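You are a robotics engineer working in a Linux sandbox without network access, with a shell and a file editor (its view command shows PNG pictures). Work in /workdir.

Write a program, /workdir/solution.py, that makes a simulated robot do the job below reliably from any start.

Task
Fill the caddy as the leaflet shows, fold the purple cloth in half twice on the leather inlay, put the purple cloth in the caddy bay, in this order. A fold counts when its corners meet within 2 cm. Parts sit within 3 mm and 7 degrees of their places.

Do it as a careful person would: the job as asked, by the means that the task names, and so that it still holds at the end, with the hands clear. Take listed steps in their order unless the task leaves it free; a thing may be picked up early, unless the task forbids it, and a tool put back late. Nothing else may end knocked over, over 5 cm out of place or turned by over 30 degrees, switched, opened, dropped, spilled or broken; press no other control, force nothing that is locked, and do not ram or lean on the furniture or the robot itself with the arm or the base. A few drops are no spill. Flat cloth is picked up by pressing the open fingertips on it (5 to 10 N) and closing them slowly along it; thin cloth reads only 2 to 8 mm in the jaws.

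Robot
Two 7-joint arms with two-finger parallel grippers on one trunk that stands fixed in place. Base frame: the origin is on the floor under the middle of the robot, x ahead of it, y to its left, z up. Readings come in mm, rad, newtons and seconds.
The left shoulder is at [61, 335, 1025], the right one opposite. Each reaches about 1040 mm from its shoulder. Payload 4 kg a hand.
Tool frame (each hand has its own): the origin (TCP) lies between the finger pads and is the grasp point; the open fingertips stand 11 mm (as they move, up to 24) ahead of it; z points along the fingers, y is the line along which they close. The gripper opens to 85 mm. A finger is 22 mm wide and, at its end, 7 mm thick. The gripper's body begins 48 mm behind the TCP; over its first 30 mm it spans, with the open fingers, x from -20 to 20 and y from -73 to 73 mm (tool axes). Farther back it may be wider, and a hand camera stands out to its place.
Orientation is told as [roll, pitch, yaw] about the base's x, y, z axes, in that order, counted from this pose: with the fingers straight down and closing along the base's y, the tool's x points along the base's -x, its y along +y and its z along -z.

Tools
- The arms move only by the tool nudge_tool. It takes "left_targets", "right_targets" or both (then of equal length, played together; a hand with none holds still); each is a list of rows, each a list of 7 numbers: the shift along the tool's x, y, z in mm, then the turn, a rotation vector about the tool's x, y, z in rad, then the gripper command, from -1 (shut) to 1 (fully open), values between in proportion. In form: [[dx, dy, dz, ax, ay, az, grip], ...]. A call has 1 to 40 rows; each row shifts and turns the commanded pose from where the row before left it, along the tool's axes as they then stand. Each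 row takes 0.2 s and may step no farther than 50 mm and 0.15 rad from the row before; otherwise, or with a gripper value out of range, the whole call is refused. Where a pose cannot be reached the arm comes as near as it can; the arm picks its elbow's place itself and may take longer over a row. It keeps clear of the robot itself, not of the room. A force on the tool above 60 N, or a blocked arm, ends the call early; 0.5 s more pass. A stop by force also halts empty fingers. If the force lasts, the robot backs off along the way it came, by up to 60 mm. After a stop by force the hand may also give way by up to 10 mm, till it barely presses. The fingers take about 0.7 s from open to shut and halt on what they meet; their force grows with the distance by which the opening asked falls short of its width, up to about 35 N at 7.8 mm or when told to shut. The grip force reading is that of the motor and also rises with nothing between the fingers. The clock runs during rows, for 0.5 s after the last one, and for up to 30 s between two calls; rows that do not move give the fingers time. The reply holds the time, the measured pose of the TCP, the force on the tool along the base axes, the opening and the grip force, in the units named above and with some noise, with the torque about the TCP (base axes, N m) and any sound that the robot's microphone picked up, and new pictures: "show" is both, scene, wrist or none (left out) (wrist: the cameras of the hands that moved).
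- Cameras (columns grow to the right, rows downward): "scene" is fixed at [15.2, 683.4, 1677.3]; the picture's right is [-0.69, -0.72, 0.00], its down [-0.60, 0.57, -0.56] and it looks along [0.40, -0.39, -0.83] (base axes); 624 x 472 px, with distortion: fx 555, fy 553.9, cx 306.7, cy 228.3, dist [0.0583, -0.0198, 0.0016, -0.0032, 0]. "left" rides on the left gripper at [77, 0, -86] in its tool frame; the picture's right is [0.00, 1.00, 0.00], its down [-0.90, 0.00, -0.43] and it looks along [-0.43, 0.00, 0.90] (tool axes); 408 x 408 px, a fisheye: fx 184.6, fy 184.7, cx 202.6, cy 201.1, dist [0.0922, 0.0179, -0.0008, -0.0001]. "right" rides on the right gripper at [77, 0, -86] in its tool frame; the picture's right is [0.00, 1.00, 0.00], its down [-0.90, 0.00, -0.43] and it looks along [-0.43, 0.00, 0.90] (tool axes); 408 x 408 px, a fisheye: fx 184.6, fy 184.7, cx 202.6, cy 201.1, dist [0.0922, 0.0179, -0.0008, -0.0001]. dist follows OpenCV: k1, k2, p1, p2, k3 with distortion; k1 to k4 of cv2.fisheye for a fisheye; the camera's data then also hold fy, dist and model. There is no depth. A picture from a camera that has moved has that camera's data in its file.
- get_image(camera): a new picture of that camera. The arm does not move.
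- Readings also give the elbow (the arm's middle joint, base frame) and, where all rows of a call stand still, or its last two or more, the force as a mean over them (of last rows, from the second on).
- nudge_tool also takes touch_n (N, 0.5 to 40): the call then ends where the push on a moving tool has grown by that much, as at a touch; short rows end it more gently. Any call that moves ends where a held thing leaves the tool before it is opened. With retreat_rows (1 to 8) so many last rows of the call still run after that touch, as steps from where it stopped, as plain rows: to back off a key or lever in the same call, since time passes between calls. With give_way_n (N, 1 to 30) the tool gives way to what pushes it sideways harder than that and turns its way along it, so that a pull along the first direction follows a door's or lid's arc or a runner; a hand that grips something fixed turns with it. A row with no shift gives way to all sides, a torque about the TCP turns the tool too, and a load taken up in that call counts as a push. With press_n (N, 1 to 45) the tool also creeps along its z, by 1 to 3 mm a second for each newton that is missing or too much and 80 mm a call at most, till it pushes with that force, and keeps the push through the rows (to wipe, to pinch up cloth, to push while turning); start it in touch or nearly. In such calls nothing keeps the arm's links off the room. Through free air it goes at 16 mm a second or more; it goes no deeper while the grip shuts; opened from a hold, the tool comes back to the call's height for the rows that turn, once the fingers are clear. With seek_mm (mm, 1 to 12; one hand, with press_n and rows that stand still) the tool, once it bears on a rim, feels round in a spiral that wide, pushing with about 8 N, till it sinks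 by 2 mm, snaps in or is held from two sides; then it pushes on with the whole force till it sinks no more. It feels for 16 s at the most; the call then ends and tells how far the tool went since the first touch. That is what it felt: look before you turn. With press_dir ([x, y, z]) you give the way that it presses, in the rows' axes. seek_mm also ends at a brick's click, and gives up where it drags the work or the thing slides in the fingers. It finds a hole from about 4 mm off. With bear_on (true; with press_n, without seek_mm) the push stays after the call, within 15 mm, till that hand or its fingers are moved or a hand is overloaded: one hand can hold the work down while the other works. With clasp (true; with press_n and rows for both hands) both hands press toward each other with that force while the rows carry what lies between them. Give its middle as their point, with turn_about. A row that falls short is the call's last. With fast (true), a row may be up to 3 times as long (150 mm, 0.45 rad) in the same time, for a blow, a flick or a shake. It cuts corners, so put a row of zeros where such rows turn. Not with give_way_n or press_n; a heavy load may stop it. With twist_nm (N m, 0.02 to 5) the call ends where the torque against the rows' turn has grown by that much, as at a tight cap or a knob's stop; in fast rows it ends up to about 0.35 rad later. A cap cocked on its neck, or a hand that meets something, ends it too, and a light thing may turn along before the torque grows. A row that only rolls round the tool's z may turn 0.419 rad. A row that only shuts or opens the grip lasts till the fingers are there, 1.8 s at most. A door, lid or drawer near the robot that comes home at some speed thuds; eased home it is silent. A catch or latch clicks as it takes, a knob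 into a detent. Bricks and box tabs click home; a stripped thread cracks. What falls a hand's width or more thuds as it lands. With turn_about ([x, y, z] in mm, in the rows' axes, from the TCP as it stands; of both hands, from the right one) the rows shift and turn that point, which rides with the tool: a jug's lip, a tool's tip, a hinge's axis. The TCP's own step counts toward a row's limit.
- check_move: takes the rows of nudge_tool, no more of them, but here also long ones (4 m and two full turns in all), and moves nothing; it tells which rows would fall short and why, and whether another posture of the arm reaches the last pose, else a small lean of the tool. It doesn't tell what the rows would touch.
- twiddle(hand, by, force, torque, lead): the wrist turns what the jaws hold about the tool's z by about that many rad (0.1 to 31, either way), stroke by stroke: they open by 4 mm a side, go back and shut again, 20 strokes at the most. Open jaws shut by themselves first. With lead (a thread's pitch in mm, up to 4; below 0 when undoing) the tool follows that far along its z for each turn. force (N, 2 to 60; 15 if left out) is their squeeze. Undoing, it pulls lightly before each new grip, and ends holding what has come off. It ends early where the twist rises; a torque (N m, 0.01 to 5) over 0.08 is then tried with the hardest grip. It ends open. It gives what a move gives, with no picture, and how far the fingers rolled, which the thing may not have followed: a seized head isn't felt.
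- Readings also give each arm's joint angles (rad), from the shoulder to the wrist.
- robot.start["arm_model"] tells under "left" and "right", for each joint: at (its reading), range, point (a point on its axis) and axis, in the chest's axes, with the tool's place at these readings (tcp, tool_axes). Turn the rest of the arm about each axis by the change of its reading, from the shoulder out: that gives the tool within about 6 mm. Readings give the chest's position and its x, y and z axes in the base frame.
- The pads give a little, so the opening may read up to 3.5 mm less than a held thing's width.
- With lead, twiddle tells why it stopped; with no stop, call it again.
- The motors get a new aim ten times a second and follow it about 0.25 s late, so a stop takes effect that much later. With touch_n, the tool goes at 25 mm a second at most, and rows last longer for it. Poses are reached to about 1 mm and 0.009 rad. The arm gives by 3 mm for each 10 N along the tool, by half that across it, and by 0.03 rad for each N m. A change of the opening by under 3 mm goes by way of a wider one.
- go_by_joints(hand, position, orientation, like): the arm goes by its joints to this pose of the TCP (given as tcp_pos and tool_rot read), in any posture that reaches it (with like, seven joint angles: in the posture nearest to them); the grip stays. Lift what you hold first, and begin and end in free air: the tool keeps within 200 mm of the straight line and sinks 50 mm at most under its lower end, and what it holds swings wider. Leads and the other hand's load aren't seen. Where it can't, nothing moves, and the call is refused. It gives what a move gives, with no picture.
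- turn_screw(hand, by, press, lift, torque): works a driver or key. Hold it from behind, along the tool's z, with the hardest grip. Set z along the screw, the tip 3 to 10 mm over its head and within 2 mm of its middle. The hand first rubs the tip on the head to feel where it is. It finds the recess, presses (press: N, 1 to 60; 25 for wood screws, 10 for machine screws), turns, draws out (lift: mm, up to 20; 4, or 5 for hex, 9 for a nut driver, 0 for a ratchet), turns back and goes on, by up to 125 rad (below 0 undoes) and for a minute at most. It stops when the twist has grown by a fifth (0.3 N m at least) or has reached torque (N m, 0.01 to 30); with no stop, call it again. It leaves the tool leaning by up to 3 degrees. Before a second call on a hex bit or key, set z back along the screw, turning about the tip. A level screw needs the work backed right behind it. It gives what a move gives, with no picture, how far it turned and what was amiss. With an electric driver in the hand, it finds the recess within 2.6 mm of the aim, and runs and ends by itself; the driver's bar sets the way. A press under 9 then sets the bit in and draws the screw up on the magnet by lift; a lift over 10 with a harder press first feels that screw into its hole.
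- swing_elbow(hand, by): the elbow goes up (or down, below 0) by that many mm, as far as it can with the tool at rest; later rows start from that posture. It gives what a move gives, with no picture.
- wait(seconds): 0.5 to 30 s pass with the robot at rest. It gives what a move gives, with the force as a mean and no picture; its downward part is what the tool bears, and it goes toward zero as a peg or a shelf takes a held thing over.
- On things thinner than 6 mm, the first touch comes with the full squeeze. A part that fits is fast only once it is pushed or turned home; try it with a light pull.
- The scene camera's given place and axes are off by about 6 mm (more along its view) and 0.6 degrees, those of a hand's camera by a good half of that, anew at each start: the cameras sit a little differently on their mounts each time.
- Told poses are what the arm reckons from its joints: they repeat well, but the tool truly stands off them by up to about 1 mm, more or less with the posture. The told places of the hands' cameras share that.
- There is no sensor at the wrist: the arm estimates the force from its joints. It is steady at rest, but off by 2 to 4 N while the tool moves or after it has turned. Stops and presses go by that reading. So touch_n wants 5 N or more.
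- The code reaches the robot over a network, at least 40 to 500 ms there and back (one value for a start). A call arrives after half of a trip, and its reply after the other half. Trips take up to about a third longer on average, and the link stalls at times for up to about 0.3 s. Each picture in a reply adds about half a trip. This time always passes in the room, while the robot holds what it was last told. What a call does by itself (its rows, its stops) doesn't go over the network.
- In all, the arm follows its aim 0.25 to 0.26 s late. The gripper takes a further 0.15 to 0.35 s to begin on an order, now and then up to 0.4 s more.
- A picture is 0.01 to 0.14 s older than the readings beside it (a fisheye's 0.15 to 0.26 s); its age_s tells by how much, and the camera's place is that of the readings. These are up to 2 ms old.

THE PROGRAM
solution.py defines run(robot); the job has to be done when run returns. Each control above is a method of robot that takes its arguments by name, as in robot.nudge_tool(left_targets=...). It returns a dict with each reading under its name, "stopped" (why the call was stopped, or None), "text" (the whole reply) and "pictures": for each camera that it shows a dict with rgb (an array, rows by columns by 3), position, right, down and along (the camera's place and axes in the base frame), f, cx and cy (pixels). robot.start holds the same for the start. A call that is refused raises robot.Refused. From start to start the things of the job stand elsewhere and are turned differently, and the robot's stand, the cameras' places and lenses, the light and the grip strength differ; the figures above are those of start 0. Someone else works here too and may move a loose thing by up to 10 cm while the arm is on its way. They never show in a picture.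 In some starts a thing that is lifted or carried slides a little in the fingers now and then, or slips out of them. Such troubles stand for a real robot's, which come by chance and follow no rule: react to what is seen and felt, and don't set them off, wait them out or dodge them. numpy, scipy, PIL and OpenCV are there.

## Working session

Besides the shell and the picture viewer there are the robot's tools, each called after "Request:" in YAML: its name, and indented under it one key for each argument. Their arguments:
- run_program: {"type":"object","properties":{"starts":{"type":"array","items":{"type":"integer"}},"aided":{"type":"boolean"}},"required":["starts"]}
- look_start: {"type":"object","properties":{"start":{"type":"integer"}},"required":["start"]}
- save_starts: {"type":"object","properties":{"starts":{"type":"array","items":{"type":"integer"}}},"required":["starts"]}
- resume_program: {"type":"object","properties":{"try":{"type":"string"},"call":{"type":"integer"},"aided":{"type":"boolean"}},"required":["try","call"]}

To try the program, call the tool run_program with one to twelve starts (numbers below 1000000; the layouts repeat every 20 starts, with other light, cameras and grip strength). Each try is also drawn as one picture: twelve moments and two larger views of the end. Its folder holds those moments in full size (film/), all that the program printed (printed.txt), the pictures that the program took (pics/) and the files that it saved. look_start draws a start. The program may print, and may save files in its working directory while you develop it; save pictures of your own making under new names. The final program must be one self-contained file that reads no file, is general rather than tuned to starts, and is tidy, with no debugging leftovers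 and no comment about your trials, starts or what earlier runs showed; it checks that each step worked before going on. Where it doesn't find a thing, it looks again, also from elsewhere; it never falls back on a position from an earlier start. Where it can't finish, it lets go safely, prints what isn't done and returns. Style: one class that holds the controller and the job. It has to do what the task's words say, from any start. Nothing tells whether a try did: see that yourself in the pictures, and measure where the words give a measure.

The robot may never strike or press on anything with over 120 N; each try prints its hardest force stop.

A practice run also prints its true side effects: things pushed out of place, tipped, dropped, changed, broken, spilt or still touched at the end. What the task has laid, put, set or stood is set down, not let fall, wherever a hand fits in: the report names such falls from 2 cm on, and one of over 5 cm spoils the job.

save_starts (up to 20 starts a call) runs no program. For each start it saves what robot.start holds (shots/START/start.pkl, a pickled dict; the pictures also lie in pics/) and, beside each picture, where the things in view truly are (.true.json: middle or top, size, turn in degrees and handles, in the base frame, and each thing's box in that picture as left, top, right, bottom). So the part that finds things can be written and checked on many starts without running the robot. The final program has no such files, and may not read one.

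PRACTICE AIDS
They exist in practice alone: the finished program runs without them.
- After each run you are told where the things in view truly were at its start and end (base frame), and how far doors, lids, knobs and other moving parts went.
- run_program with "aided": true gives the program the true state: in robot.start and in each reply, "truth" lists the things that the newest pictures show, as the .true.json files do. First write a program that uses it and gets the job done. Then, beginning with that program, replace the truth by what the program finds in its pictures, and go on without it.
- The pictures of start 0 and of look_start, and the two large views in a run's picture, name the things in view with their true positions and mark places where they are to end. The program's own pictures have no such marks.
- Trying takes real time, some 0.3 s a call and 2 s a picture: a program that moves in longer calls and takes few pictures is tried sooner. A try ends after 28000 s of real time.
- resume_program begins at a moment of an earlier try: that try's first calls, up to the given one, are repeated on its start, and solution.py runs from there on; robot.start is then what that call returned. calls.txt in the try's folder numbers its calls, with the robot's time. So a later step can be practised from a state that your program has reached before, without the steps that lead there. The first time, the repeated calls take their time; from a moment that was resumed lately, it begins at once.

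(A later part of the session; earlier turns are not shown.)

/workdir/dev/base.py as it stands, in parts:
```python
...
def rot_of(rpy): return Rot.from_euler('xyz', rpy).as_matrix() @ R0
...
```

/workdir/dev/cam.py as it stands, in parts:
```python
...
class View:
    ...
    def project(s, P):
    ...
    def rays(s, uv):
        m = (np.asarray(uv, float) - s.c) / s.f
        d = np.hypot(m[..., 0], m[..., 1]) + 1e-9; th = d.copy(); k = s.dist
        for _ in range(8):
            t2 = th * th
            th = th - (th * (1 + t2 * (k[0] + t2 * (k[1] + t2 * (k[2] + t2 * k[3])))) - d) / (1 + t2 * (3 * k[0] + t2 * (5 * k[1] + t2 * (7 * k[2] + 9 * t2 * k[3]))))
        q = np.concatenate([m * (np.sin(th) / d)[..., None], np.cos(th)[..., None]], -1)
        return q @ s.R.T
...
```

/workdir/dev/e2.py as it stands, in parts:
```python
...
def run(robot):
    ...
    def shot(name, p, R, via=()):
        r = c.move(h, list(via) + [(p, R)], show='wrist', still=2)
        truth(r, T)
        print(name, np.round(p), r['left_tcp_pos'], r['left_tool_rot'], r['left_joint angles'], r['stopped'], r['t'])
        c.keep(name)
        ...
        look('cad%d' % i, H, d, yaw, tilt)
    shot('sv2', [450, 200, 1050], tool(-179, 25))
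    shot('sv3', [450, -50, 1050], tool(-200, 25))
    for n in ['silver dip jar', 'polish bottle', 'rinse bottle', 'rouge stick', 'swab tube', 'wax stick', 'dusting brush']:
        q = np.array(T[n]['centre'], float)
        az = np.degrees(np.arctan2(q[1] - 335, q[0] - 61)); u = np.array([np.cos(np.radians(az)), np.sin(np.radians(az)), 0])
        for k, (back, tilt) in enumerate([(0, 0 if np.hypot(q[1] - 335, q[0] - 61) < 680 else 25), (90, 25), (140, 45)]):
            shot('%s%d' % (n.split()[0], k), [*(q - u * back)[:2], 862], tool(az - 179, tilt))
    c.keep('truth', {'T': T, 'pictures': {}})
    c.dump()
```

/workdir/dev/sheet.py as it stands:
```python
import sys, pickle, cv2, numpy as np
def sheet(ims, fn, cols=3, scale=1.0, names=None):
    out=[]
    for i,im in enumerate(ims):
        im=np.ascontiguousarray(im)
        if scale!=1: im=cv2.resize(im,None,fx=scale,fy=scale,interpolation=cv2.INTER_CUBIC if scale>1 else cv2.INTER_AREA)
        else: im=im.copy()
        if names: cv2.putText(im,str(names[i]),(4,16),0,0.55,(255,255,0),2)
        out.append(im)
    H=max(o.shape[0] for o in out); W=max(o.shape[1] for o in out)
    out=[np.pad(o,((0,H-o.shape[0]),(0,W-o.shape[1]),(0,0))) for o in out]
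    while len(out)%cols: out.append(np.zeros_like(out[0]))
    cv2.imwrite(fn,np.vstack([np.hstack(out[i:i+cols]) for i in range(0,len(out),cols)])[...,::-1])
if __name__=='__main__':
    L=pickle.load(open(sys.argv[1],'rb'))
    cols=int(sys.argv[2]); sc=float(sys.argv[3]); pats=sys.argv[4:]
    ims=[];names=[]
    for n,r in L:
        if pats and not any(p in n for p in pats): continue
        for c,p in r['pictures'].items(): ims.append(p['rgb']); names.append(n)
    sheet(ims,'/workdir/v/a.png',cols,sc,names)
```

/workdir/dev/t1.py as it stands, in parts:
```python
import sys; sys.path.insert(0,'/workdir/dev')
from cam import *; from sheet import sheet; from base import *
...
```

Request:
run_program:
  starts: [0,7,12]
  aided: true

```text
start 0: the program ran to its end; ended at 108 s after 41 calls; force stops 0; side effects: none; picture: runs/003_start0/film.png
truly, at the start (base frame, mm): silver dip jar middle [590.0, 197.0, 766.0], turned -43.0 degrees; polish bottle middle [341.0, 130.0, 780.0], turned 1.0 degrees; rinse bottle middle [510.0, 53.0, 781.0], turned 138.0 degrees; rouge stick middle [397.0, 204.0, 770.0], turned 56.0 degrees; swab tube middle [470.0, -26.0, 776.0], turned 62.0 degrees; wax stick middle [513.0, 116.0, 771.0], turned 102.0 degrees; dusting brush middle [567.0, 41.0, 780.0], turned 160.0 degrees; purple cloth middle [504.0, 230.0, 740.0], its own corners [[379.0, 363.0, 741.0], [370.0, 113.0, 741.0], [622.0, 102.0, 741.0], [630.0, 351.0, 742.0]], 100% lying open; leather inlay top [520.0, 280.0, 740.0], turned -90.0 degrees; caddy bay top [458.0, 570.0, 745.0], turned -90.0 degrees; caddy middle [515.0, 570.0, 754.0], turned -90.0 degrees; silver care set leaflet middle [830.0, 221.0, 873.0], turned -91.0 degrees
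truly, at the end (base frame, mm): silver dip jar middle [590.0, 197.0, 766.0], turned -43.0 degrees; polish bottle middle [341.0, 130.0, 780.0], turned 1.0 degrees; rinse bottle middle [510.0, 53.0, 781.0], turned 138.0 degrees; rouge stick middle [397.0, 204.0, 770.0], turned 56.0 degrees; swab tube middle [470.0, -26.0, 776.0], turned 62.0 degrees; wax stick middle [513.0, 116.0, 771.0], turned 102.0 degrees; dusting brush middle [567.0, 41.0, 780.0], turned 160.0 degrees; purple cloth middle [504.0, 230.0, 740.0], its own corners [[379.0, 363.0, 741.0], [370.0, 113.0, 741.0], [622.0, 102.0, 741.0], [630.0, 351.0, 742.0]], 100% lying open; leather inlay top [520.0, 280.0, 740.0], turned -90.0 degrees; caddy bay top [458.0, 570.0, 745.0], turned -90.0 degrees; grey goods tray middle [515.0, 5.0, 745.0], turned -90.0 degrees; silver care set leaflet middle [830.0, 221.0, 873.0], turned -91.0 degrees
0.398, 0.059, 2.199, -0.25, 0.113, 0.248] None 60.1
silver2 [455. 232. 862.] [469.2, 228.8, 861.8] [-0.005, 0.677, 2.901] [-0.124, 0.459, -0.478, 2.527, -0.419, -0.531, 0.443] None 62.2
polish0 [341. 130. 862.] [340.8, 129.8, 862.8] [0.002, 0.003, 2.532] [1.155, 0.417, 0.712, 2.129, -0.41, 0.73, 0.435] None 65.6
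polish1 [268. 183. 862.] [295.6, 162.6, 862.6] [0.0, 0.276, 2.527] [0.822, 0.147, 0.239, 2.531, -0.215, 0.195, 0.227] None 67.9
polish2 [228. 213. 862.] [295.6, 162.7, 862.4] [0.0, 0.276, 2.527] [0.822, 0.147, 0.239, 2.531, -0.215, 0.195, 0.229] None 69.1
rinse0 [510.  53. 862.] [509.1, 52.5, 861.1] [0.004, 0.0, 2.592] [0.702, 0.696, 0.258, 1.489, -0.202, 0.983, 0.161] None 71.7
rinse1 [434. 101. 862.] [434.3, 101.0, 862.8] [-0.005, 0.437, 2.598] [0.635, 0.372, 0.103, 2.257, -0.367, 0.086, 0.353] None 74.0
rinse2 [391. 127. 862.] [408.9, 116.3, 862.9] [0.0, 0.642, 2.604] [0.318, 0.393, -0.298, 2.534, -0.3, -0.433, 0.295] None 75.5
rouge0 [397. 204. 862.] [397.7, 203.3, 862.0] [0.002, -0.004, 2.785] [0.613, 0.4, 0.337, 2.066, -0.201, 0.71, 0.209] None 78.0
rouge1 [313. 237. 862.] [338.9, 226.7, 862.0] [-0.007, 0.302, 2.782] [0.592, 0.159, 0.265, 2.534, -0.271, 0.157, 0.284] None 79.6
rouge2 [267. 255. 862.] [339.4, 226.4, 861.9] [-0.007, 0.298, 2.782] [0.593, 0.161, 0.269, 2.531, -0.269, 0.162, 0.283] None 80.8
swab0 [470. -26. 862.] [471.2, -25.5, 863.1] [0.005, 0.003, 2.438] [0.824, 0.721, 0.204, 1.424, -0.164, 1.009, 0.12] None 83.5
swab1 [403.  34. 862.] [402.1, 33.6, 862.1] [-0.002, 0.437, 2.438] [0.791, 0.393, 0.096, 2.215, -0.302, 0.105, 0.286] None 85.8
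swab2 [365.  67. 862.] [377.5, 56.5, 862.1] [0.002, 0.667, 2.439] [0.524, 0.414, -0.237, 2.529, -0.213, -0.469, 0.22] None 87.5
wax0 [513. 116. 862.] [513.3, 115.3, 862.3] [0.002, 0.002, 2.702] [0.522, 0.639, 0.134, 1.587, -0.103, 0.922, 0.087] None 90.5
wax1 [432. 155. 862.] [432.0, 154.9, 862.1] [-0.002, 0.435, 2.709] [0.466, 0.332, 0.031, 2.337, -0.147, 0.038, 0.14] None 92.7
wax2 [387. 177. 862.] [413.4, 164.2, 862.3] [-0.003, 0.579, 2.707] [0.159, 0.353, -0.351, 2.529, -0.419, -0.332, 0.419] None 94.6
dusting0 [567.  41. 862.] [566.9, 41.3, 861.7] [0.002, 0.005, 2.639] [0.611, 0.806, 0.188, 1.251, -0.154, 1.093, 0.093] None 97.8
dusting1 [489.  86. 862.] [490.0, 86.7, 862.9] [0.0, 0.431, 2.628] [0.585, 0.456, 0.098, 2.08, -0.255, 0.182, 0.246] None 100.1
dusting2 [446. 111. 862.] [447.9, 109.6, 862.2] [-0.005, 0.783, 2.628] [-0.307, 1.215, -1.499, 2.531, 2.206, 1.415, -1.876] None 107.6

start 7: the program ran to its end; ended at 105 s after 41 calls; force stops 0; side effects: none; picture: runs/003_start7/film.png
truly, at the start (base frame, mm): silver dip jar middle [546.0, 80.0, 765.0], turned 39.0 degrees; polish bottle middle [414.0, -145.0, 780.0], turned 62.0 degrees; rinse bottle middle [444.0, -1.0, 781.0], turned -11.0 degrees; rouge stick middle [530.0, -163.0, 769.0], turned -5.0 degrees; swab tube middle [344.0, 130.0, 772.0], turned -26.0 degrees; wax stick middle [320.0, -91.0, 770.0], turned -119.0 degrees; dusting brush middle [717.0, 20.0, 776.0], turned 35.0 degrees; purple cloth middle [583.0, 235.0, 740.0], its own corners [[432.0, 338.0, 741.0], [476.0, 93.0, 741.0], [725.0, 135.0, 741.0], [681.0, 380.0, 742.0]], 100% lying open; leather inlay top [520.0, 230.0, 740.0], turned -90.0 degrees; caddy bay top [459.0, 520.0, 745.0], turned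 -90.0 degrees; caddy middle [515.0, 520.0, 754.0], turned -90.0 degrees; grey goods tray middle [515.0, -45.0, 745.0], turned -90.0 degrees; silver care set leaflet middle [862.0, 253.0, 873.0], turned -91.0 degrees
truly, at the end (base frame, mm): silver dip jar middle [546.0, 80.0, 765.0], turned 39.0 degrees; polish bottle middle [414.0, -145.0, 780.0], turned 62.0 degrees; rinse bottle middle [444.0, -1.0, 781.0], turned -11.0 degrees; rouge stick middle [530.0, -163.0, 769.0], turned -5.0 degrees; swab tube middle [344.0, 130.0, 772.0], turned -26.0 degrees; wax stick middle [320.0, -91.0, 770.0], turned -119.0 degrees; dusting brush middle [717.0, 20.0, 776.0], turned 35.0 degrees; purple cloth middle [583.0, 235.0, 740.0], its own corners [[432.0, 338.0, 741.0], [476.0, 93.0, 741.0], [725.0, 135.0, 741.0], [681.0, 380.0, 742.0]], 100% lying open; leather inlay top [520.0, 230.0, 740.0], turned -90.0 degrees; caddy bay top [459.0, 520.0, 745.0], turned -90.0 degrees; grey goods tray middle [515.0, -45.0, 745.0], turned -90.0 degrees; silver care set leaflet middle [862.0, 253.0, 873.0], turned -91.0 degrees
 2.206, -0.417, 0.112, 0.403] None 58.6
silver2 [422. 145. 862.] [435.2, 138.3, 862.4] [0.0, 0.683, 2.676] [0.031, 0.483, -0.574, 2.531, -0.482, -0.562, 0.515] None 60.4
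polish0 [ 414. -145.  862.] [414.6, -144.9, 862.3] [0.0, 0.0, 2.224] [1.168, 0.859, 0.496, 1.211, -0.403, 1.168, 0.255] None 64.5
polish1 [361. -72. 862.] [361.0, -72.7, 862.4] [0.002, 0.434, 2.222] [1.264, 0.494, 0.454, 2.07, -0.895, 0.279, 0.841] None 66.5
polish2 [331. -32. 862.] [330.9, -32.1, 861.2] [-0.005, 0.789, 2.216] [0.407, 0.644, -0.721, 2.527, -0.494, -0.813, 0.592] None 69.3
rinse0 [444.  -1. 862.] [444.2, -0.7, 861.4] [0.002, -0.002, 2.442] [1.093, 0.716, 0.642, 1.578, -0.483, 1.014, 0.393] None 73.0
rinse1 [376.  58. 862.] [375.5, 58.2, 863.0] [0.002, 0.438, 2.438] [0.84, 0.337, 0.162, 2.328, -0.941, 0.072, 0.932] None 75.2
rinse2 [339.  91. 862.] [358.9, 73.1, 862.0] [0.002, 0.593, 2.443] [0.199, 0.422, -0.653, 2.524, -0.688, -0.429, 0.695] None 77.2
rouge0 [ 530. -163.  862.] [529.3, -163.1, 862.5] [-0.002, 0.436, 2.338] [1.176, 0.846, 0.67, 1.436, -0.838, 0.668, 0.593] None 80.4
rouge1 [468. -97. 862.] [467.8, -97.0, 861.7] [-0.002, 0.438, 2.349] [1.213, 0.67, 0.614, 1.784, -0.892, 0.476, 0.749] None 82.0
rouge2 [434. -61. 862.] [435.5, -61.0, 862.6] [0.007, 0.785, 2.342] [0.26, 0.723, -0.757, 2.241, -0.658, -0.637, 0.853] None 84.9
swab0 [344. 130. 862.] [342.4, 129.1, 861.7] [-0.006, 0.002, 2.532] [1.295, 0.478, 0.915, 2.129, -0.539, 0.778, 0.572] None 88.8
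swab1 [271. 183. 862.] [298.1, 162.4, 862.0] [-0.003, 0.269, 2.538] [1.038, 0.159, 0.482, 2.525, -0.374, 0.218, 0.387] None 90.8
swab2 [231. 212. 862.] [298.0, 162.6, 861.9] [-0.003, 0.269, 2.538] [1.038, 0.161, 0.483, 2.525, -0.374, 0.22, 0.387] None 91.7
wax0 [320. -91. 862.] [318.7, -91.1, 862.9] [0.003, 0.005, 2.131] [1.26, 0.639, 0.386, 1.625, -0.288, 0.929, 0.241] None 94.0
wax1 [273. -14. 862.] [273.7, -14.6, 862.4] [-0.001, 0.436, 2.136] [1.072, 0.321, 0.068, 2.354, -0.538, 0.035, 0.527] None 96.0
wax2 [247.  29. 862.] [264.1, 1.5, 862.1] [0.001, 0.569, 2.138] [0.735, 0.344, -0.349, 2.529, -0.435, -0.312, 0.426] None 97.4
dusting0 [717.  20. 862.] [716.8, 19.0, 862.6] [0.002, 0.433, 2.705] [0.559, 0.874, 0.239, 1.211, -0.3, 0.651, 0.192] None 100.7
dusting1 [636.  59. 862.] [635.3, 58.3, 861.3] [0.002, 0.44, 2.716] [0.579, 0.695, 0.223, 1.607, -0.337, 0.429, 0.265] None 102.4
dusting2 [591.  81. 862.] [590.3, 80.8, 862.5] [-0.007, 0.787, 2.707] [0.293, 0.627, -0.206, 2.115, -0.291, -0.398, 0.335] None 104.4

start 12: the program ran to its end; ended at 82 s after 41 calls; force stops 0; side effects: none; picture: runs/003_start12/film.png
truly, at the start (base frame, mm): silver dip jar middle [344.0, 18.0, 766.0], turned -78.0 degrees; polish bottle middle [434.0, -270.0, 780.0], turned -139.0 degrees; rinse bottle middle [335.0, -275.0, 777.0], turned 49.0 degrees; rouge stick middle [345.0, -133.0, 773.0], turned -102.0 degrees; swab tube middle [592.0, -123.0, 772.0], turned 78.0 degrees; wax stick middle [577.0, 52.0, 770.0], turned -25.0 degrees; dusting brush middle [447.0, -137.0, 780.0], turned 149.0 degrees; purple cloth middle [434.0, 97.0, 740.0], its own corners [[315.0, 236.0, 741.0], [295.0, -12.0, 741.0], [546.0, -36.0, 741.0], [566.0, 212.0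, 742.0]], 100% lying open; leather inlay top [420.0, 130.0, 740.0], turned -90.0 degrees; caddy bay top [359.0, 420.0, 745.0], turned -90.0 degrees; grey goods tray middle [415.0, -145.0, 745.0], turned -90.0 degrees; caddy middle [415.0, 420.0, 754.0], turned -90.0 degrees; silver care set leaflet middle [738.0, 167.0, 873.0], turned -96.0 degrees
truly, at the end (base frame, mm): silver dip jar middle [344.0, 18.0, 766.0], turned -78.0 degrees; polish bottle middle [434.0, -270.0, 780.0], turned -139.0 degrees; rinse bottle middle [335.0, -275.0, 777.0], turned 49.0 degrees; rouge stick middle [345.0, -133.0, 773.0], turned -102.0 degrees; swab tube middle [592.0, -123.0, 772.0], turned 78.0 degrees; wax stick middle [577.0, 52.0, 770.0], turned -25.0 degrees; dusting brush middle [447.0, -137.0, 780.0], turned 149.0 degrees; purple cloth middle [434.0, 97.0, 740.0], its own corners [[315.0, 236.0, 741.0], [295.0, -12.0, 741.0], [546.0, -36.0, 741.0], [566.0, 212.0, 742.0]], 100% lying open; leather inlay top [420.0, 130.0, 740.0], turned -90.0 degrees; caddy bay top [359.0, 420.0, 745.0], turned -90.0 degrees; grey goods tray middle [415.0, -145.0, 745.0], turned -90.0 degrees; silver care set leaflet middle [738.0, 167.0, 873.0], turned -96.0 degrees
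1.71] None 42.4
silver2 [251. 122. 862.] [284.9, 84.5, 862.4] [-0.007, 0.433, 2.318] [-0.141, 0.756, -1.499, 2.529, 1.625, 0.887, -1.71] None 43.3
polish0 [ 434. -270.  862.] [433.1, -269.9, 861.9] [0.002, 0.433, 2.14] [0.513, 1.18, -1.248, 1.274, 1.4, 1.075, -0.78] None 46.3
polish1 [ 387. -193.  862.] [387.0, -193.0, 861.7] [0.0, 0.44, 2.138] [0.372, 1.075, -1.265, 1.646, 1.466, 1.005, -1.028] None 47.8
polish2 [ 361. -151.  862.] [360.2, -151.3, 862.2] [0.005, 0.782, 2.147] [0.258, 1.059, -1.239, 2.149, 2.201, 0.979, -1.765] None 49.8
rinse0 [ 335. -275.  862.] [334.8, -275.0, 862.3] [-0.002, 0.002, 2.009] [0.841, 1.26, -1.26, 0.759, 1.138, 1.592, -0.424] None 52.6
rinse1 [ 298. -193.  862.] [298.0, -192.7, 861.6] [-0.002, 0.436, 2.007] [0.452, 1.011, -1.258, 1.792, 1.475, 0.962, -1.124] None 54.8
rinse2 [ 278. -147.  862.] [277.7, -147.9, 862.4] [0.0, 0.787, 2.011] [0.358, 1.052, -1.272, 2.288, 2.246, 1.061, -1.855] None 56.8
rouge0 [ 345. -133.  862.] [344.9, -132.6, 862.3] [0.0, -0.002, 2.135] [0.457, 1.115, -1.3, 1.386, 1.066, 1.415, -0.733] None 59.4
rouge1 [298. -56. 862.] [297.9, -55.8, 861.7] [0.0, 0.436, 2.138] [0.192, 0.834, -1.292, 2.183, 1.552, 0.846, -1.421] None 61.4
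rouge2 [272. -13. 862.] [280.3, -25.9, 862.2] [0.002, 0.684, 2.131] [0.155, 1.082, -1.503, 2.527, 2.051, 1.257, -1.876] None 63.1
swab0 [ 592. -123.  862.] [592.4, -121.9, 862.5] [0.002, 0.438, 2.452] [0.171, 1.243, -1.381, 1.316, 1.522, 1.166, -0.827] None 65.8
swab1 [524. -64. 862.] [524.1, -63.7, 862.4] [0.0, 0.44, 2.452] [0.03, 1.162, -1.403, 1.674, 1.562, 1.134, -1.061] None 67.4
swab2 [486. -32. 862.] [485.7, -32.1, 861.9] [-0.002, 0.782, 2.436] [-0.089, 1.162, -1.356, 2.176, 2.197, 1.101, -1.674] None 69.2
wax0 [577.  52. 862.] [576.6, 52.6, 862.3] [0.0, 0.002, 2.663] [-0.003, 1.223, -1.4, 1.199, 1.187, 1.545, -0.682] None 71.7
wax1 [498.  95. 862.] [498.3, 95.5, 862.0] [0.002, 0.438, 2.655] [-0.326, 1.073, -1.468, 2.049, 1.602, 1.115, -1.312] None 73.7
wax2 [454. 119. 862.] [454.0, 119.0, 862.0] [-0.005, 0.784, 2.657] [-0.332, 1.206, -1.491, 2.529, 2.21, 1.403, -1.883] None 75.4
dusting0 [ 447. -137.  862.] [446.6, -136.9, 862.8] [0.002, -0.002, 2.276] [0.421, 1.271, -1.454, 1.1, 1.248, 1.606, -0.642] None 78.1
dusting1 [390. -67. 862.] [390.3, -67.0, 862.1] [-0.003, 0.433, 2.271] [0.084, 1.134, -1.501, 1.983, 1.614, 1.187, -1.267] None 80.1
dusting2 [358. -29. 862.] [358.8, -28.8, 861.6] [0.005, 0.789, 2.276] [0.042, 1.21, -1.47, 2.471, 2.231, 1.347, -1.84] None 81.9
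```

```bash
cd /workdir; python3 dev/sheet.py runs/003_start7/log.pkl 5 0.9 sv silver1 polish1 rinse1 rouge1 swab0 wax1 dusting1 dusting0 silver0 wax0 swab1 rinse2
```

```text
(no output)
```

View /workdir/v/a.png

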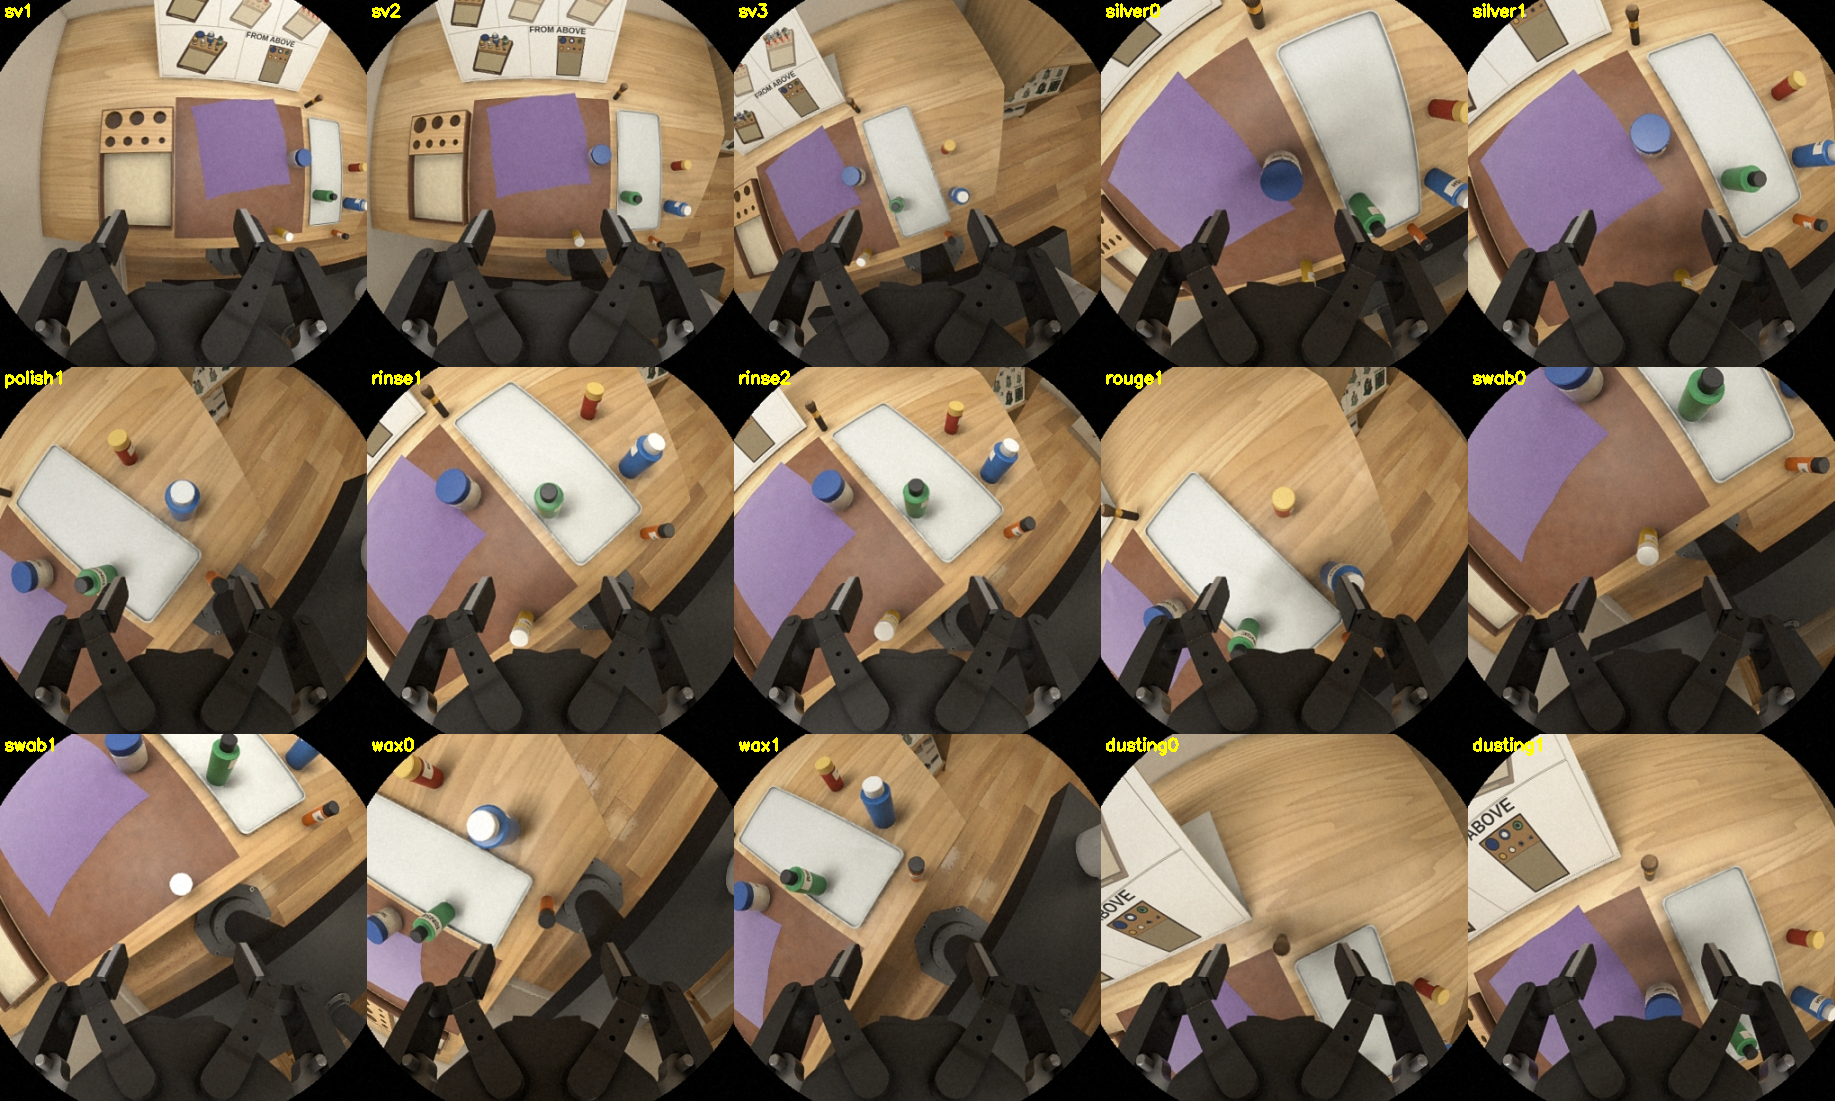

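```bash
cd /workdir; cat > dev/t2.py <<'EOF'
import sys; sys.path.insert(0,'/workdir/dev')
from cam import *; from sheet import sheet; from base import *
from scipy.optimize import least_squares
from scipy.ndimage import map_coordinates
np.set_printoptions(suppress=True,linewidth=170,precision=2)
HO=np.array([[123.7,58.9,24.8],[125.9,-4.6,19.7],[126,-65,16.5],[66.3,65,14.4],[66.3,16.5,12],[66.3,-29,9.8],[66.3,-70.7,7.5]])
def edges(v,cen,z):
    g=v.rgb[...,0].astype(np.float32)*0.6+v.rgb[...,1]*0.4
    # coarse shift
    a=np.linspace(0,2*np.pi,36,endpoint=False); u=np.stack([np.cos(a),np.sin(a)],1)
    def samp(P): 
        uv=v.project(np.concatenate([P,np.full(P.shape[:-1]+(1,),z)],-1)); return map_coordinates(g,[uv[...,1],uv[...,0]],order=1),uv
    best=None
    for dx in np.arange(-8,8.1,1):
        for dy in np.arange(-8,8.1,1):
            C=(HO[:,:2]+cen+[dx,dy])[:,None]
            s=np.mean(samp(C+u*(HO[:,2,None,None]+1.5))[0]-samp(C+u*(HO[:,2,None,None]-1.5))[0])
            if best is None or s>best[0]: best=(s,dx,dy)
    out=[]
    t=np.arange(-4,4.01,0.2)
    for k,h in enumerate(HO):
        P=h[:2]+cen+best[1:]+u[:,None]*(h[2]+t)[None,:,None]
        pr,uv=samp(P)
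        d=np.gradient(cv2.GaussianBlur(pr,(0,0),2.0,sigmaY=0.01),axis=1)
        for i in range(len(u)):
            j=np.argmax(d[i])
            if j<6 or j>len(t)-7: continue
            lo,hi=pr[i,max(0,j-10)],pr[i,min(len(t)-1,j+10)]
            if hi<1.35*lo or hi-lo<20: continue
            w=np.clip(d[i]-0.4*d[i,j],0,None)*(abs(np.arange(len(t))-j)<10)
            out.append([k,*(w@uv[i]/w.sum())])
    return np.array(out)
for st in (0,7,12):
    L=dict(pickle.load(open(f'runs/003_start{st}/log.pkl','rb')))
    cen=np.array(L['truth']['T']['caddy']['centre'][:2])
    D=[]
    for n,r in L.items():
        if not n.startswith('cad'): continue
        v=View(r['pictures']['left']); p=np.array(r['left_tcp_pos']); R=rot_of(r['left_tool_rot'])
        e=edges(v,cen,766.)
        D.append((n,v,p,R,e,v.rays(e[:,1:])@v.R,r))
    print('start',st,[len(d[4]) for d in D])
    M=Rot.from_euler('xyz',[-25.47,0,90],degrees=True).as_matrix()
    for d in D: print(d[0],(d[1].pos-d[2]-d[1].R@M.T@np.array([77,0,-87.])).round(1),end=' ')
    print()
    for mode in ('tcp','cam','camf'):
        def pts(x,d):
            n,v,p,R,e,q,r=d
            Rt=v.R@M.T
            pos=(p+Rt@np.array([77,0,-87.]) if mode=='tcp' else v.pos)+Rt@x[:3]
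            Rc=v.R@Rot.from_rotvec(x[3:6]/100).as_matrix()
            if mode=='camf':
                v2=View(r['pictures']['left']); v2.f=v.f*(1+x[28]/100); v2.c=v.c+x[29:31]; q=v2.rays(e[:,1:])@v.R
            w=q@Rc.T; return pos+w*((x[6]-pos[2])/w[:,2])[:,None]
        def res(x):
            H=x[7:28].reshape(7,3); o=[]
            for d in D:
                k=d[4][:,0].astype(int); P=pts(x,d)
                o.append(np.hypot(*(P[:,:2]-cen-H[k,:2]).T)-H[k,2])
            return np.concatenate(o+[x[28:]*0.01])
        x0=np.concatenate([np.zeros(6),[766],HO.ravel(),[0,0,0]])
        s=least_squares(res,x0,loss='cauchy',f_scale=0.4); x=s.x
        print(mode,'t',x[:3],'r deg',np.degrees(x[3:6]/100),'z',x[6].round(2),'mad',np.median(abs(s.fun)).round(3),x[28:])
        if mode!='camf':
            H=x[7:28].reshape(7,3); sh=[]
            for d in D:
                k=d[4][:,0].astype(int); P=pts(x,d)
                sh.append(least_squares(lambda y:np.hypot(*(P[:,:2]+y-cen-H[k,:2]).T)-H[k,2],[0,0],loss='cauchy',f_scale=0.4).x)
            print(np.array(sh).T)
        if mode=='cam': print(H.T)
EOF
python3 dev/t2.py
```

```text
start 0 [252, 252, 252, 252, 252, 252, 252, 252, 252, 252, 252, 252, 252, 252, 252]
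cad0 [ 0.4 -1.   0.2] cad1 [ 0.3 -0.9  0.1] cad2 [-0.2 -1.  -0.1] cad3 [-0.1 -1.2  0.3] cad4 [ 0.4 -1.5  0.4] cad5 [-0.1 -1.  -0.2] cad6 [ 0.2 -1.4  0.3] cad7 [ 0.5 -1.1 -0. ] cad8 [ 0.6 -1.2  0.2] cad9 [ 0.4 -1.1  0.4] cad10 [ 0.2 -1.5  0. ] cad11 [-0.1 -1.1  0. ] cad12 [-0.  -1.   0.5] cad13 [ 0.2 -0.9  0.3] cad14 [ 0.4 -1.1 -0.1] 
tcp t [ 3.05 -1.48  0.99] r deg [-0.48  0.06  0.33] z 766.9 mad 0.124 [0. 0. 0.]
[[ 0.08  0.16  0.05  0.03  0.03  0.04 -0.02  0.05  0.17  0.   -0.26  0.17 -0.17 -0.22 -0.14]
 [ 0.28 -0.01  0.02  0.16 -0.15 -0.11 -0.01  0.08  0.05 -0.04 -0.02 -0.12 -0.28 -0.02  0.17]]
cam t [ 3.03 -1.63 -0.01] r deg [-0.39  0.19  0.07] z 768.01 mad 0.125 [0. 0. 0.]
[[ 0.02  0.1   0.04  0.13 -0.21  0.23  0.04 -0.    0.11  0.22 -0.31  0.09 -0.09 -0.26 -0.23]
 [ 0.22 -0.06 -0.01  0.05  0.07 -0.14  0.04 -0.01  0.01 -0.1   0.09 -0.1  -0.27 -0.03  0.27]]
[[123.65 125.6  125.57  66.13  66.09  66.1   66.07]
 [ 58.53  -3.94 -62.41  64.53  16.92 -27.71 -69.42]
 [ 24.22  19.31  16.32  13.88  11.88   9.9    7.82]]
camf t [ 3.16 -1.74 -0.2 ] r deg [-0.67 -0.37  0.31] z 767.87 mad 0.122 [ 1.41 -1.76  1.39]
start 7 [240, 247, 249, 247, 246, 236, 250, 249, 251, 252, 252, 251, 250, 249, 233]
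cad0 [-1.  -0.5  0.3] cad1 [-0.6 -0.5  0.3] cad2 [-1.3 -0.9  0.2] cad3 [-1.4 -0.6  0.3] cad4 [-1.1 -0.9  0.5] cad5 [-1.1 -0.5  0.3] cad6 [-0.9 -0.8  0.5] cad7 [-0.8 -0.8  0.4] cad8 [-0.9 -0.5  0.5] cad9 [-0.7 -0.6  0.6] cad10 [-1.2 -1.1  0.6] cad11 [-1.  -0.4  0.4] cad12 [-1.3 -0.6  0.2] cad13 [-1.  -0.4  0.4] cad14 [-0.8 -0.7  0.3] 
tcp t [ 3.75  2.46 -2.97] r deg [-0.07 -0.11  0.14] z 767.03 mad 0.163 [0. 0. 0.]
[[-0.27  0.07 -0.02  0.05 -0.33  0.28 -0.04  0.1   0.08  0.15 -0.48  0.06 -0.07 -0.02  0.03]
 [-0.07  0.1  -0.37  0.21  0.11  0.02  0.07 -0.08 -0.09 -0.09  0.66  0.15 -0.08  0.11 -0.54]]
cam t [ 4.07  2.59 -3.53] r deg [-0.15 -0.12  0.08] z 768.32 mad 0.152 [0. 0. 0.]
[[-0.12 -0.05  0.    0.18 -0.34  0.26 -0.08  0.06  0.03  0.21 -0.37 -0.18  0.05  0.02 -0.  ]
 [-0.12  0.01 -0.07  0.12  0.21  0.03  0.09  0.04 -0.28 -0.18  1.07 -0.02  0.05  0.1  -0.34]]
[[122.47 124.83 125.18  64.95  65.21  65.5   65.73]
 [ 58.88  -3.58 -62.1   64.52  16.9  -27.7  -69.33]
 [ 24.35  19.42  16.45  13.98  12.02  10.04   8.01]]
camf t [ 4.25  2.74 -3.87] r deg [-0.54  0.47 -0.15] z 768.13 mad 0.146 [2.13 2.   1.99]
start 12 [252, 252, 252, 252, 252, 252, 232, 220, 252, 234, 240, 236, 231, 227, 210]
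cad0 [-0.4  1.1  0.4] cad1 [-0.5  1.   0.5] cad2 [-0.7  0.8  0.3] cad3 [-0.5  1.1  0.5] cad4 [-0.5  0.9  0.3] cad5 [-0.3  0.9  0.4] cad6 [-0.6  1.   0.2] cad7 [-0.5  1.1  0.5] cad8 [-0.4  1.2  0.4] cad9 [-0.4  1.2  0.2] cad10 [-0.5  0.9  0.5] cad11 [-0.4  0.9  0.7] cad12 [-0.4  0.8  0.6] cad13 [-0.7  1.   0.3] cad14 [-0.7  1.1  0.4] 
tcp t [-3.1   1.54  7.21] r deg [-0.25  0.14 -0.12] z 766.38 mad 0.211 [0. 0. 0.]
[[ 0.06 -0.02 -0.21 -0.05 -0.04  0.18 -0.17  0.18  0.02 -0.1   0.14 -0.07 -0.07  0.03  0.57]
 [-0.08  0.18  0.01  0.24 -0.14 -0.17 -0.08  0.03  0.11  0.23  0.2  -0.19 -0.16  0.13 -1.31]]
cam t [-3.17  1.5   6.85] r deg [-0.19  0.08  0.02] z 767.31 mad 0.212 [0. 0. 0.]
[[-0.01  0.04  0.04 -0.02  0.04 -0.02  0.    0.12 -0.02  0.04  0.2  -0.18 -0.14 -0.04  0.36]
 [-0.19  0.12  0.18  0.12 -0.07 -0.09 -0.22 -0.01  0.02  0.1   0.25 -0.09  0.03  0.26 -1.33]]
[[122.74 125.   125.2   65.21  65.43  65.63  65.84]
 [ 60.95  -1.61 -60.1   66.54  18.87 -25.72 -67.36]
 [ 24.04  19.11  16.08  13.66  11.69   9.72   7.58]]
camf t [-3.67  0.52  6.64] r deg [-1.37 -0.71 -0.08] z 767.23 mad 0.224 [ 1.27 -3.75  5.11]
```

```bash
cd /workdir; cat > dev/shape.py <<'EOF'
import numpy as np, cv2
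def unit(v): return v / np.linalg.norm(v, axis=-1, keepdims=True)
def first_hit(bands, eye, d):
    """bands: array z0,z1,r in the part's frame. returns band index (-1: none) and distance"""
    z0, z1, r = (bands[:, i, None] for i in range(3))
    a = d[:, 0] ** 2 + d[:, 1] ** 2 + 1e-12; b = d[:, :2] @ eye[:2]
    disc = b * b - a * (eye[:2] @ eye[:2] - r * r); root = np.sqrt(np.maximum(disc, 0))
    dz = np.where(abs(d[:, 2]) < 1e-9, 1e-9, d[:, 2]); t0, t1 = (z0 - eye[2]) / dz, (z1 - eye[2]) / dz
    near = np.maximum((-b - root) / a, np.minimum(t0, t1)); far = np.minimum((-b + root) / a, np.maximum(t0, t1))
    near = np.where((disc > 0) & (near < far) & (near > 0), near, np.inf)
    t = near.min(0)
    return np.where(np.isfinite(t), near.argmin(0), -1), t
def outline(bands, cols, base, axis, eye, step=2.0):
    rel = eye - base; h = rel @ axis; e1 = rel - h * axis; rho = np.linalg.norm(e1); e1 = e1 / rho
    F = np.array([e1, np.cross(axis, e1), axis]); E = np.array([rho, 0, h])
    P, T = [], []
    for z0, z1, r in bands:
        a = np.linspace(0, 2 * np.pi, int(2 * np.pi * r / step), endpoint=False)
        for z in (z0, z1):
            P.append(np.c_[r * np.cos(a), r * np.sin(a), np.full(len(a), z)]); T.append(np.c_[-np.sin(a), np.cos(a), 0 * a])
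        if rho > r:
            z = np.arange(z0 + step / 2, z1, step * np.hypot(rho, h) / rho); c = r / rho
            for s in (-1, 1):
                P.append(np.c_[0 * z + r * c, 0 * z + s * r * np.sqrt(1 - c * c), z]); T.append(np.c_[0 * z, 0 * z, 0 * z + 1])
    P, T = np.vstack(P), np.vstack(T)
    N = unit(np.cross(P - E, T) + 1e-9)
    _, t = first_hit(bands, E, unit(P - E))
    lab = np.append(cols, -1)
    A = lab[first_hit(bands, E, unit(P + 0.4 * N - E))[0]]; B = lab[first_hit(bands, E, unit(P - 0.4 * N - E))[0]]
    keep = (A != B) & (t > np.linalg.norm(P - E, axis=1) - 1.0)
    return base + P[keep] @ F, N[keep] @ F, A[keep], B[keep]
EOF
cat > dev/t3.py <<'EOF'
import sys; sys.path.insert(0,'/workdir/dev')
from cam import *; from sheet import sheet; from base import *; from shape import *
from scipy.optimize import minimize
np.set_printoptions(suppress=True,linewidth=170,precision=1)
CAL={0:([3.05,-1.48,.99],[-.48,.06,.33]),7:([3.75,2.46,-2.97],[-.07,-.11,.14]),12:([-3.1,1.54,7.21],[-.25,.14,-.12])}
M=Rot.from_euler('xyz',[-25.47,0,90],degrees=True).as_matrix()
def views(st):
    L=dict(pickle.load(open(f'runs/003_start{st}/log.pkl','rb'))); out={}
    for n,r in L.items():
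        if n=='truth': continue
        v=View(r['pictures']['left']); Rt=v.R@M.T
        v.pos=np.array(r['left_tcp_pos'])+Rt@(np.array([77,0,-87.])+CAL[st][0]); v.R=v.R@Rot.from_rotvec(np.radians(CAL[st][1])).as_matrix()
        v.img=cv2.GaussianBlur(v.rgb.astype(np.float32),(0,0),0.6)
        out[n]=v
    return out,L['truth']['T']
PR={'silver dip jar':[(0,36,23),(36,50,24)],'polish bottle':[(0,63,18.5),(63,66,15),(66,80,12)],'rinse bottle':[(0,58,15.5),(58,61,12),(61,74,9)],
'rouge stick':[(0,44,13),(44,58,13.5)],'swab tube':[(0,52,11),(52,64,11.5)],'wax stick':[(0,48,9),(48,60,9.5)],'dusting brush':[(0,36,7),(36,48,7.3),(48,58,8),(58,71,9.3)]}
CO={'silver dip jar':[0,1],'polish bottle':[0,0,1],'rinse bottle':[0,0,1],'rouge stick':[0,1],'swab tube':[0,1],'wax stick':[0,1],'dusting brush':[0,1,2,2]}
def samp(img,uv): return cv2.remap(img,uv[None,:,0].astype(np.float32),uv[None,:,1].astype(np.float32),cv2.INTER_LINEAR)[0]
def esc(v,P,N):
    uv=v.project(P); n=unit(v.project(P+.1*N)-uv)
    return np.sqrt(np.linalg.norm(samp(v.img,uv+n)-samp(v.img,uv-n),axis=1)+4).mean()
if __name__=='__main__':
  V={st:views(st) for st in (0,7,12)}
  Z=np.array([0,0,1.]); ims=[]
  for n in PR:
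    B=np.array(PR[n],float); cols=np.array(CO[n]); obs=[]
    for st,(vs,T) in V.items():
        b=np.array(T[n]['centre'][:2]+[T[n]['foot_top_z'][0]],float)
        use=[v for k,v in vs.items() if np.linalg.norm(v.pos-b)<300 and all(20<u[0]<388 and 20<u[1]<(225 if abs(u[0]-203)>40 else 280) and np.hypot(*(u-203))<190 for u in v.project(b+np.array([[0,0,0],[0,0,B[-1,1]]])))]
        obs.append([b,use,b.copy()])
    def tot(B,o,b=None):
        b=o[0] if b is None else b
        return sum(esc(v,*outline(B,cols,b,Z,v.pos)[:2]) for v in o[1])
    for it in range(2):
        for o in obs:
            ol=[outline(B,cols,o[0],Z,v.pos)[:2] for v in o[1]]
            f=lambda d:-sum(esc(v,P+[d[0],d[1],0],N) for v,(P,N) in zip(o[1],ol))
            r=minimize(f,[0,0],method='Nelder-Mead',options=dict(initial_simplex=[[0,0],[1.5,0],[0,1.5]],xatol=.03)); o[0]=o[0]+[*r.x,0]
        for i in range(len(B)):
            for j in (2,1):
                best=[]
                for d in (np.arange(-1,1.1,.25) if j==2 else np.arange(-2.5,2.6,.5)):
                    C=B.copy(); C[i,j]+=d
                    if j==1 and i+1<len(B): C[i+1,0]=C[i,1]
                    if (C[:,1]<=C[:,0]).any(): continue
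                    best.append((sum(tot(C,o) for o in obs),C))
                B=max(best,key=lambda x:x[0])[1]
    print(n,B.tolist(),[(len(o[1]),(o[0]-o[2])[:2].round(1).tolist()) for o in obs])
    c=[(v,o[0]) for o in obs for v in o[1]]
    c.sort(key=lambda x:-np.hypot(*(x[0].pos-x[1])[:2])/np.linalg.norm(x[0].pos-x[1])**2)
    for v,b in (c[0],c[3]):
        u=v.project(b+[0,0,35]); x0,y0=(u-35).astype(int); im=cv2.resize(np.pad(v.rgb,((40,40),(40,40),(0,0)))[y0+40:y0+110,x0+40:x0+110],None,fx=4,fy=4,interpolation=cv2.INTER_CUBIC)
        for p in v.project(outline(B,cols,b,Z,v.pos,3)[0]): cv2.circle(im,tuple(((p-[x0,y0]+.5)*4-.5).round().astype(int).tolist()),1,(0,255,255),-1)
        ims.append(im)
  sheet(ims,'v/a.png',5)
EOF
time python3 dev/t3.py
```

```text
silver dip jar [[0.0, 36.5, 23.5], [36.5, 48.5, 23.5]] [(10, [0.7, -0.3]), (6, [-0.3, -0.3]), (3, [0.3, -0.2])]
polish bottle [[0.0, 63.5, 18.5], [63.5, 65.5, 15.0], [65.5, 78.5, 11.75]] [(5, [-0.2, 0.3]), (8, [-0.1, 0.4]), (7, [0.7, 0.2])]
rinse bottle [[0.0, 57.0, 15.5], [57.0, 59.5, 13.5], [59.5, 72.0, 8.75]] [(13, [-0.1, -0.3]), (8, [0.2, 0.2]), (9, [0.5, -0.5])]
rouge stick [[0.0, 40.5, 13.5], [40.5, 56.5, 13.0]] [(7, [0.4, 0.1]), (5, [-0.4, 0.5]), (8, [0.5, 0.3])]
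swab tube [[0.0, 51.0, 10.75], [51.0, 62.5, 11.25]] [(11, [-0.2, 0.6]), (3, [-0.1, 0.5]), (5, [-0.3, 0.1])]
wax stick [[0.0, 45.5, 9.25], [45.5, 57.5, 9.25]] [(15, [-0.2, -0.6]), (6, [0.7, -0.7]), (3, [1.0, 0.1])]
dusting brush [[0.0, 37.0, 6.75], [37.0, 50.0, 7.3], [50.0, 58.0, 6.75], [58.0, 67.5, 8.55]] [(14, [-0.4, -0.1]), (3, [-0.2, 0.1]), (8, [-0.3, 0.1])]
real	0m29.241s
user	0m24.427s
sys	0m0.658s
```

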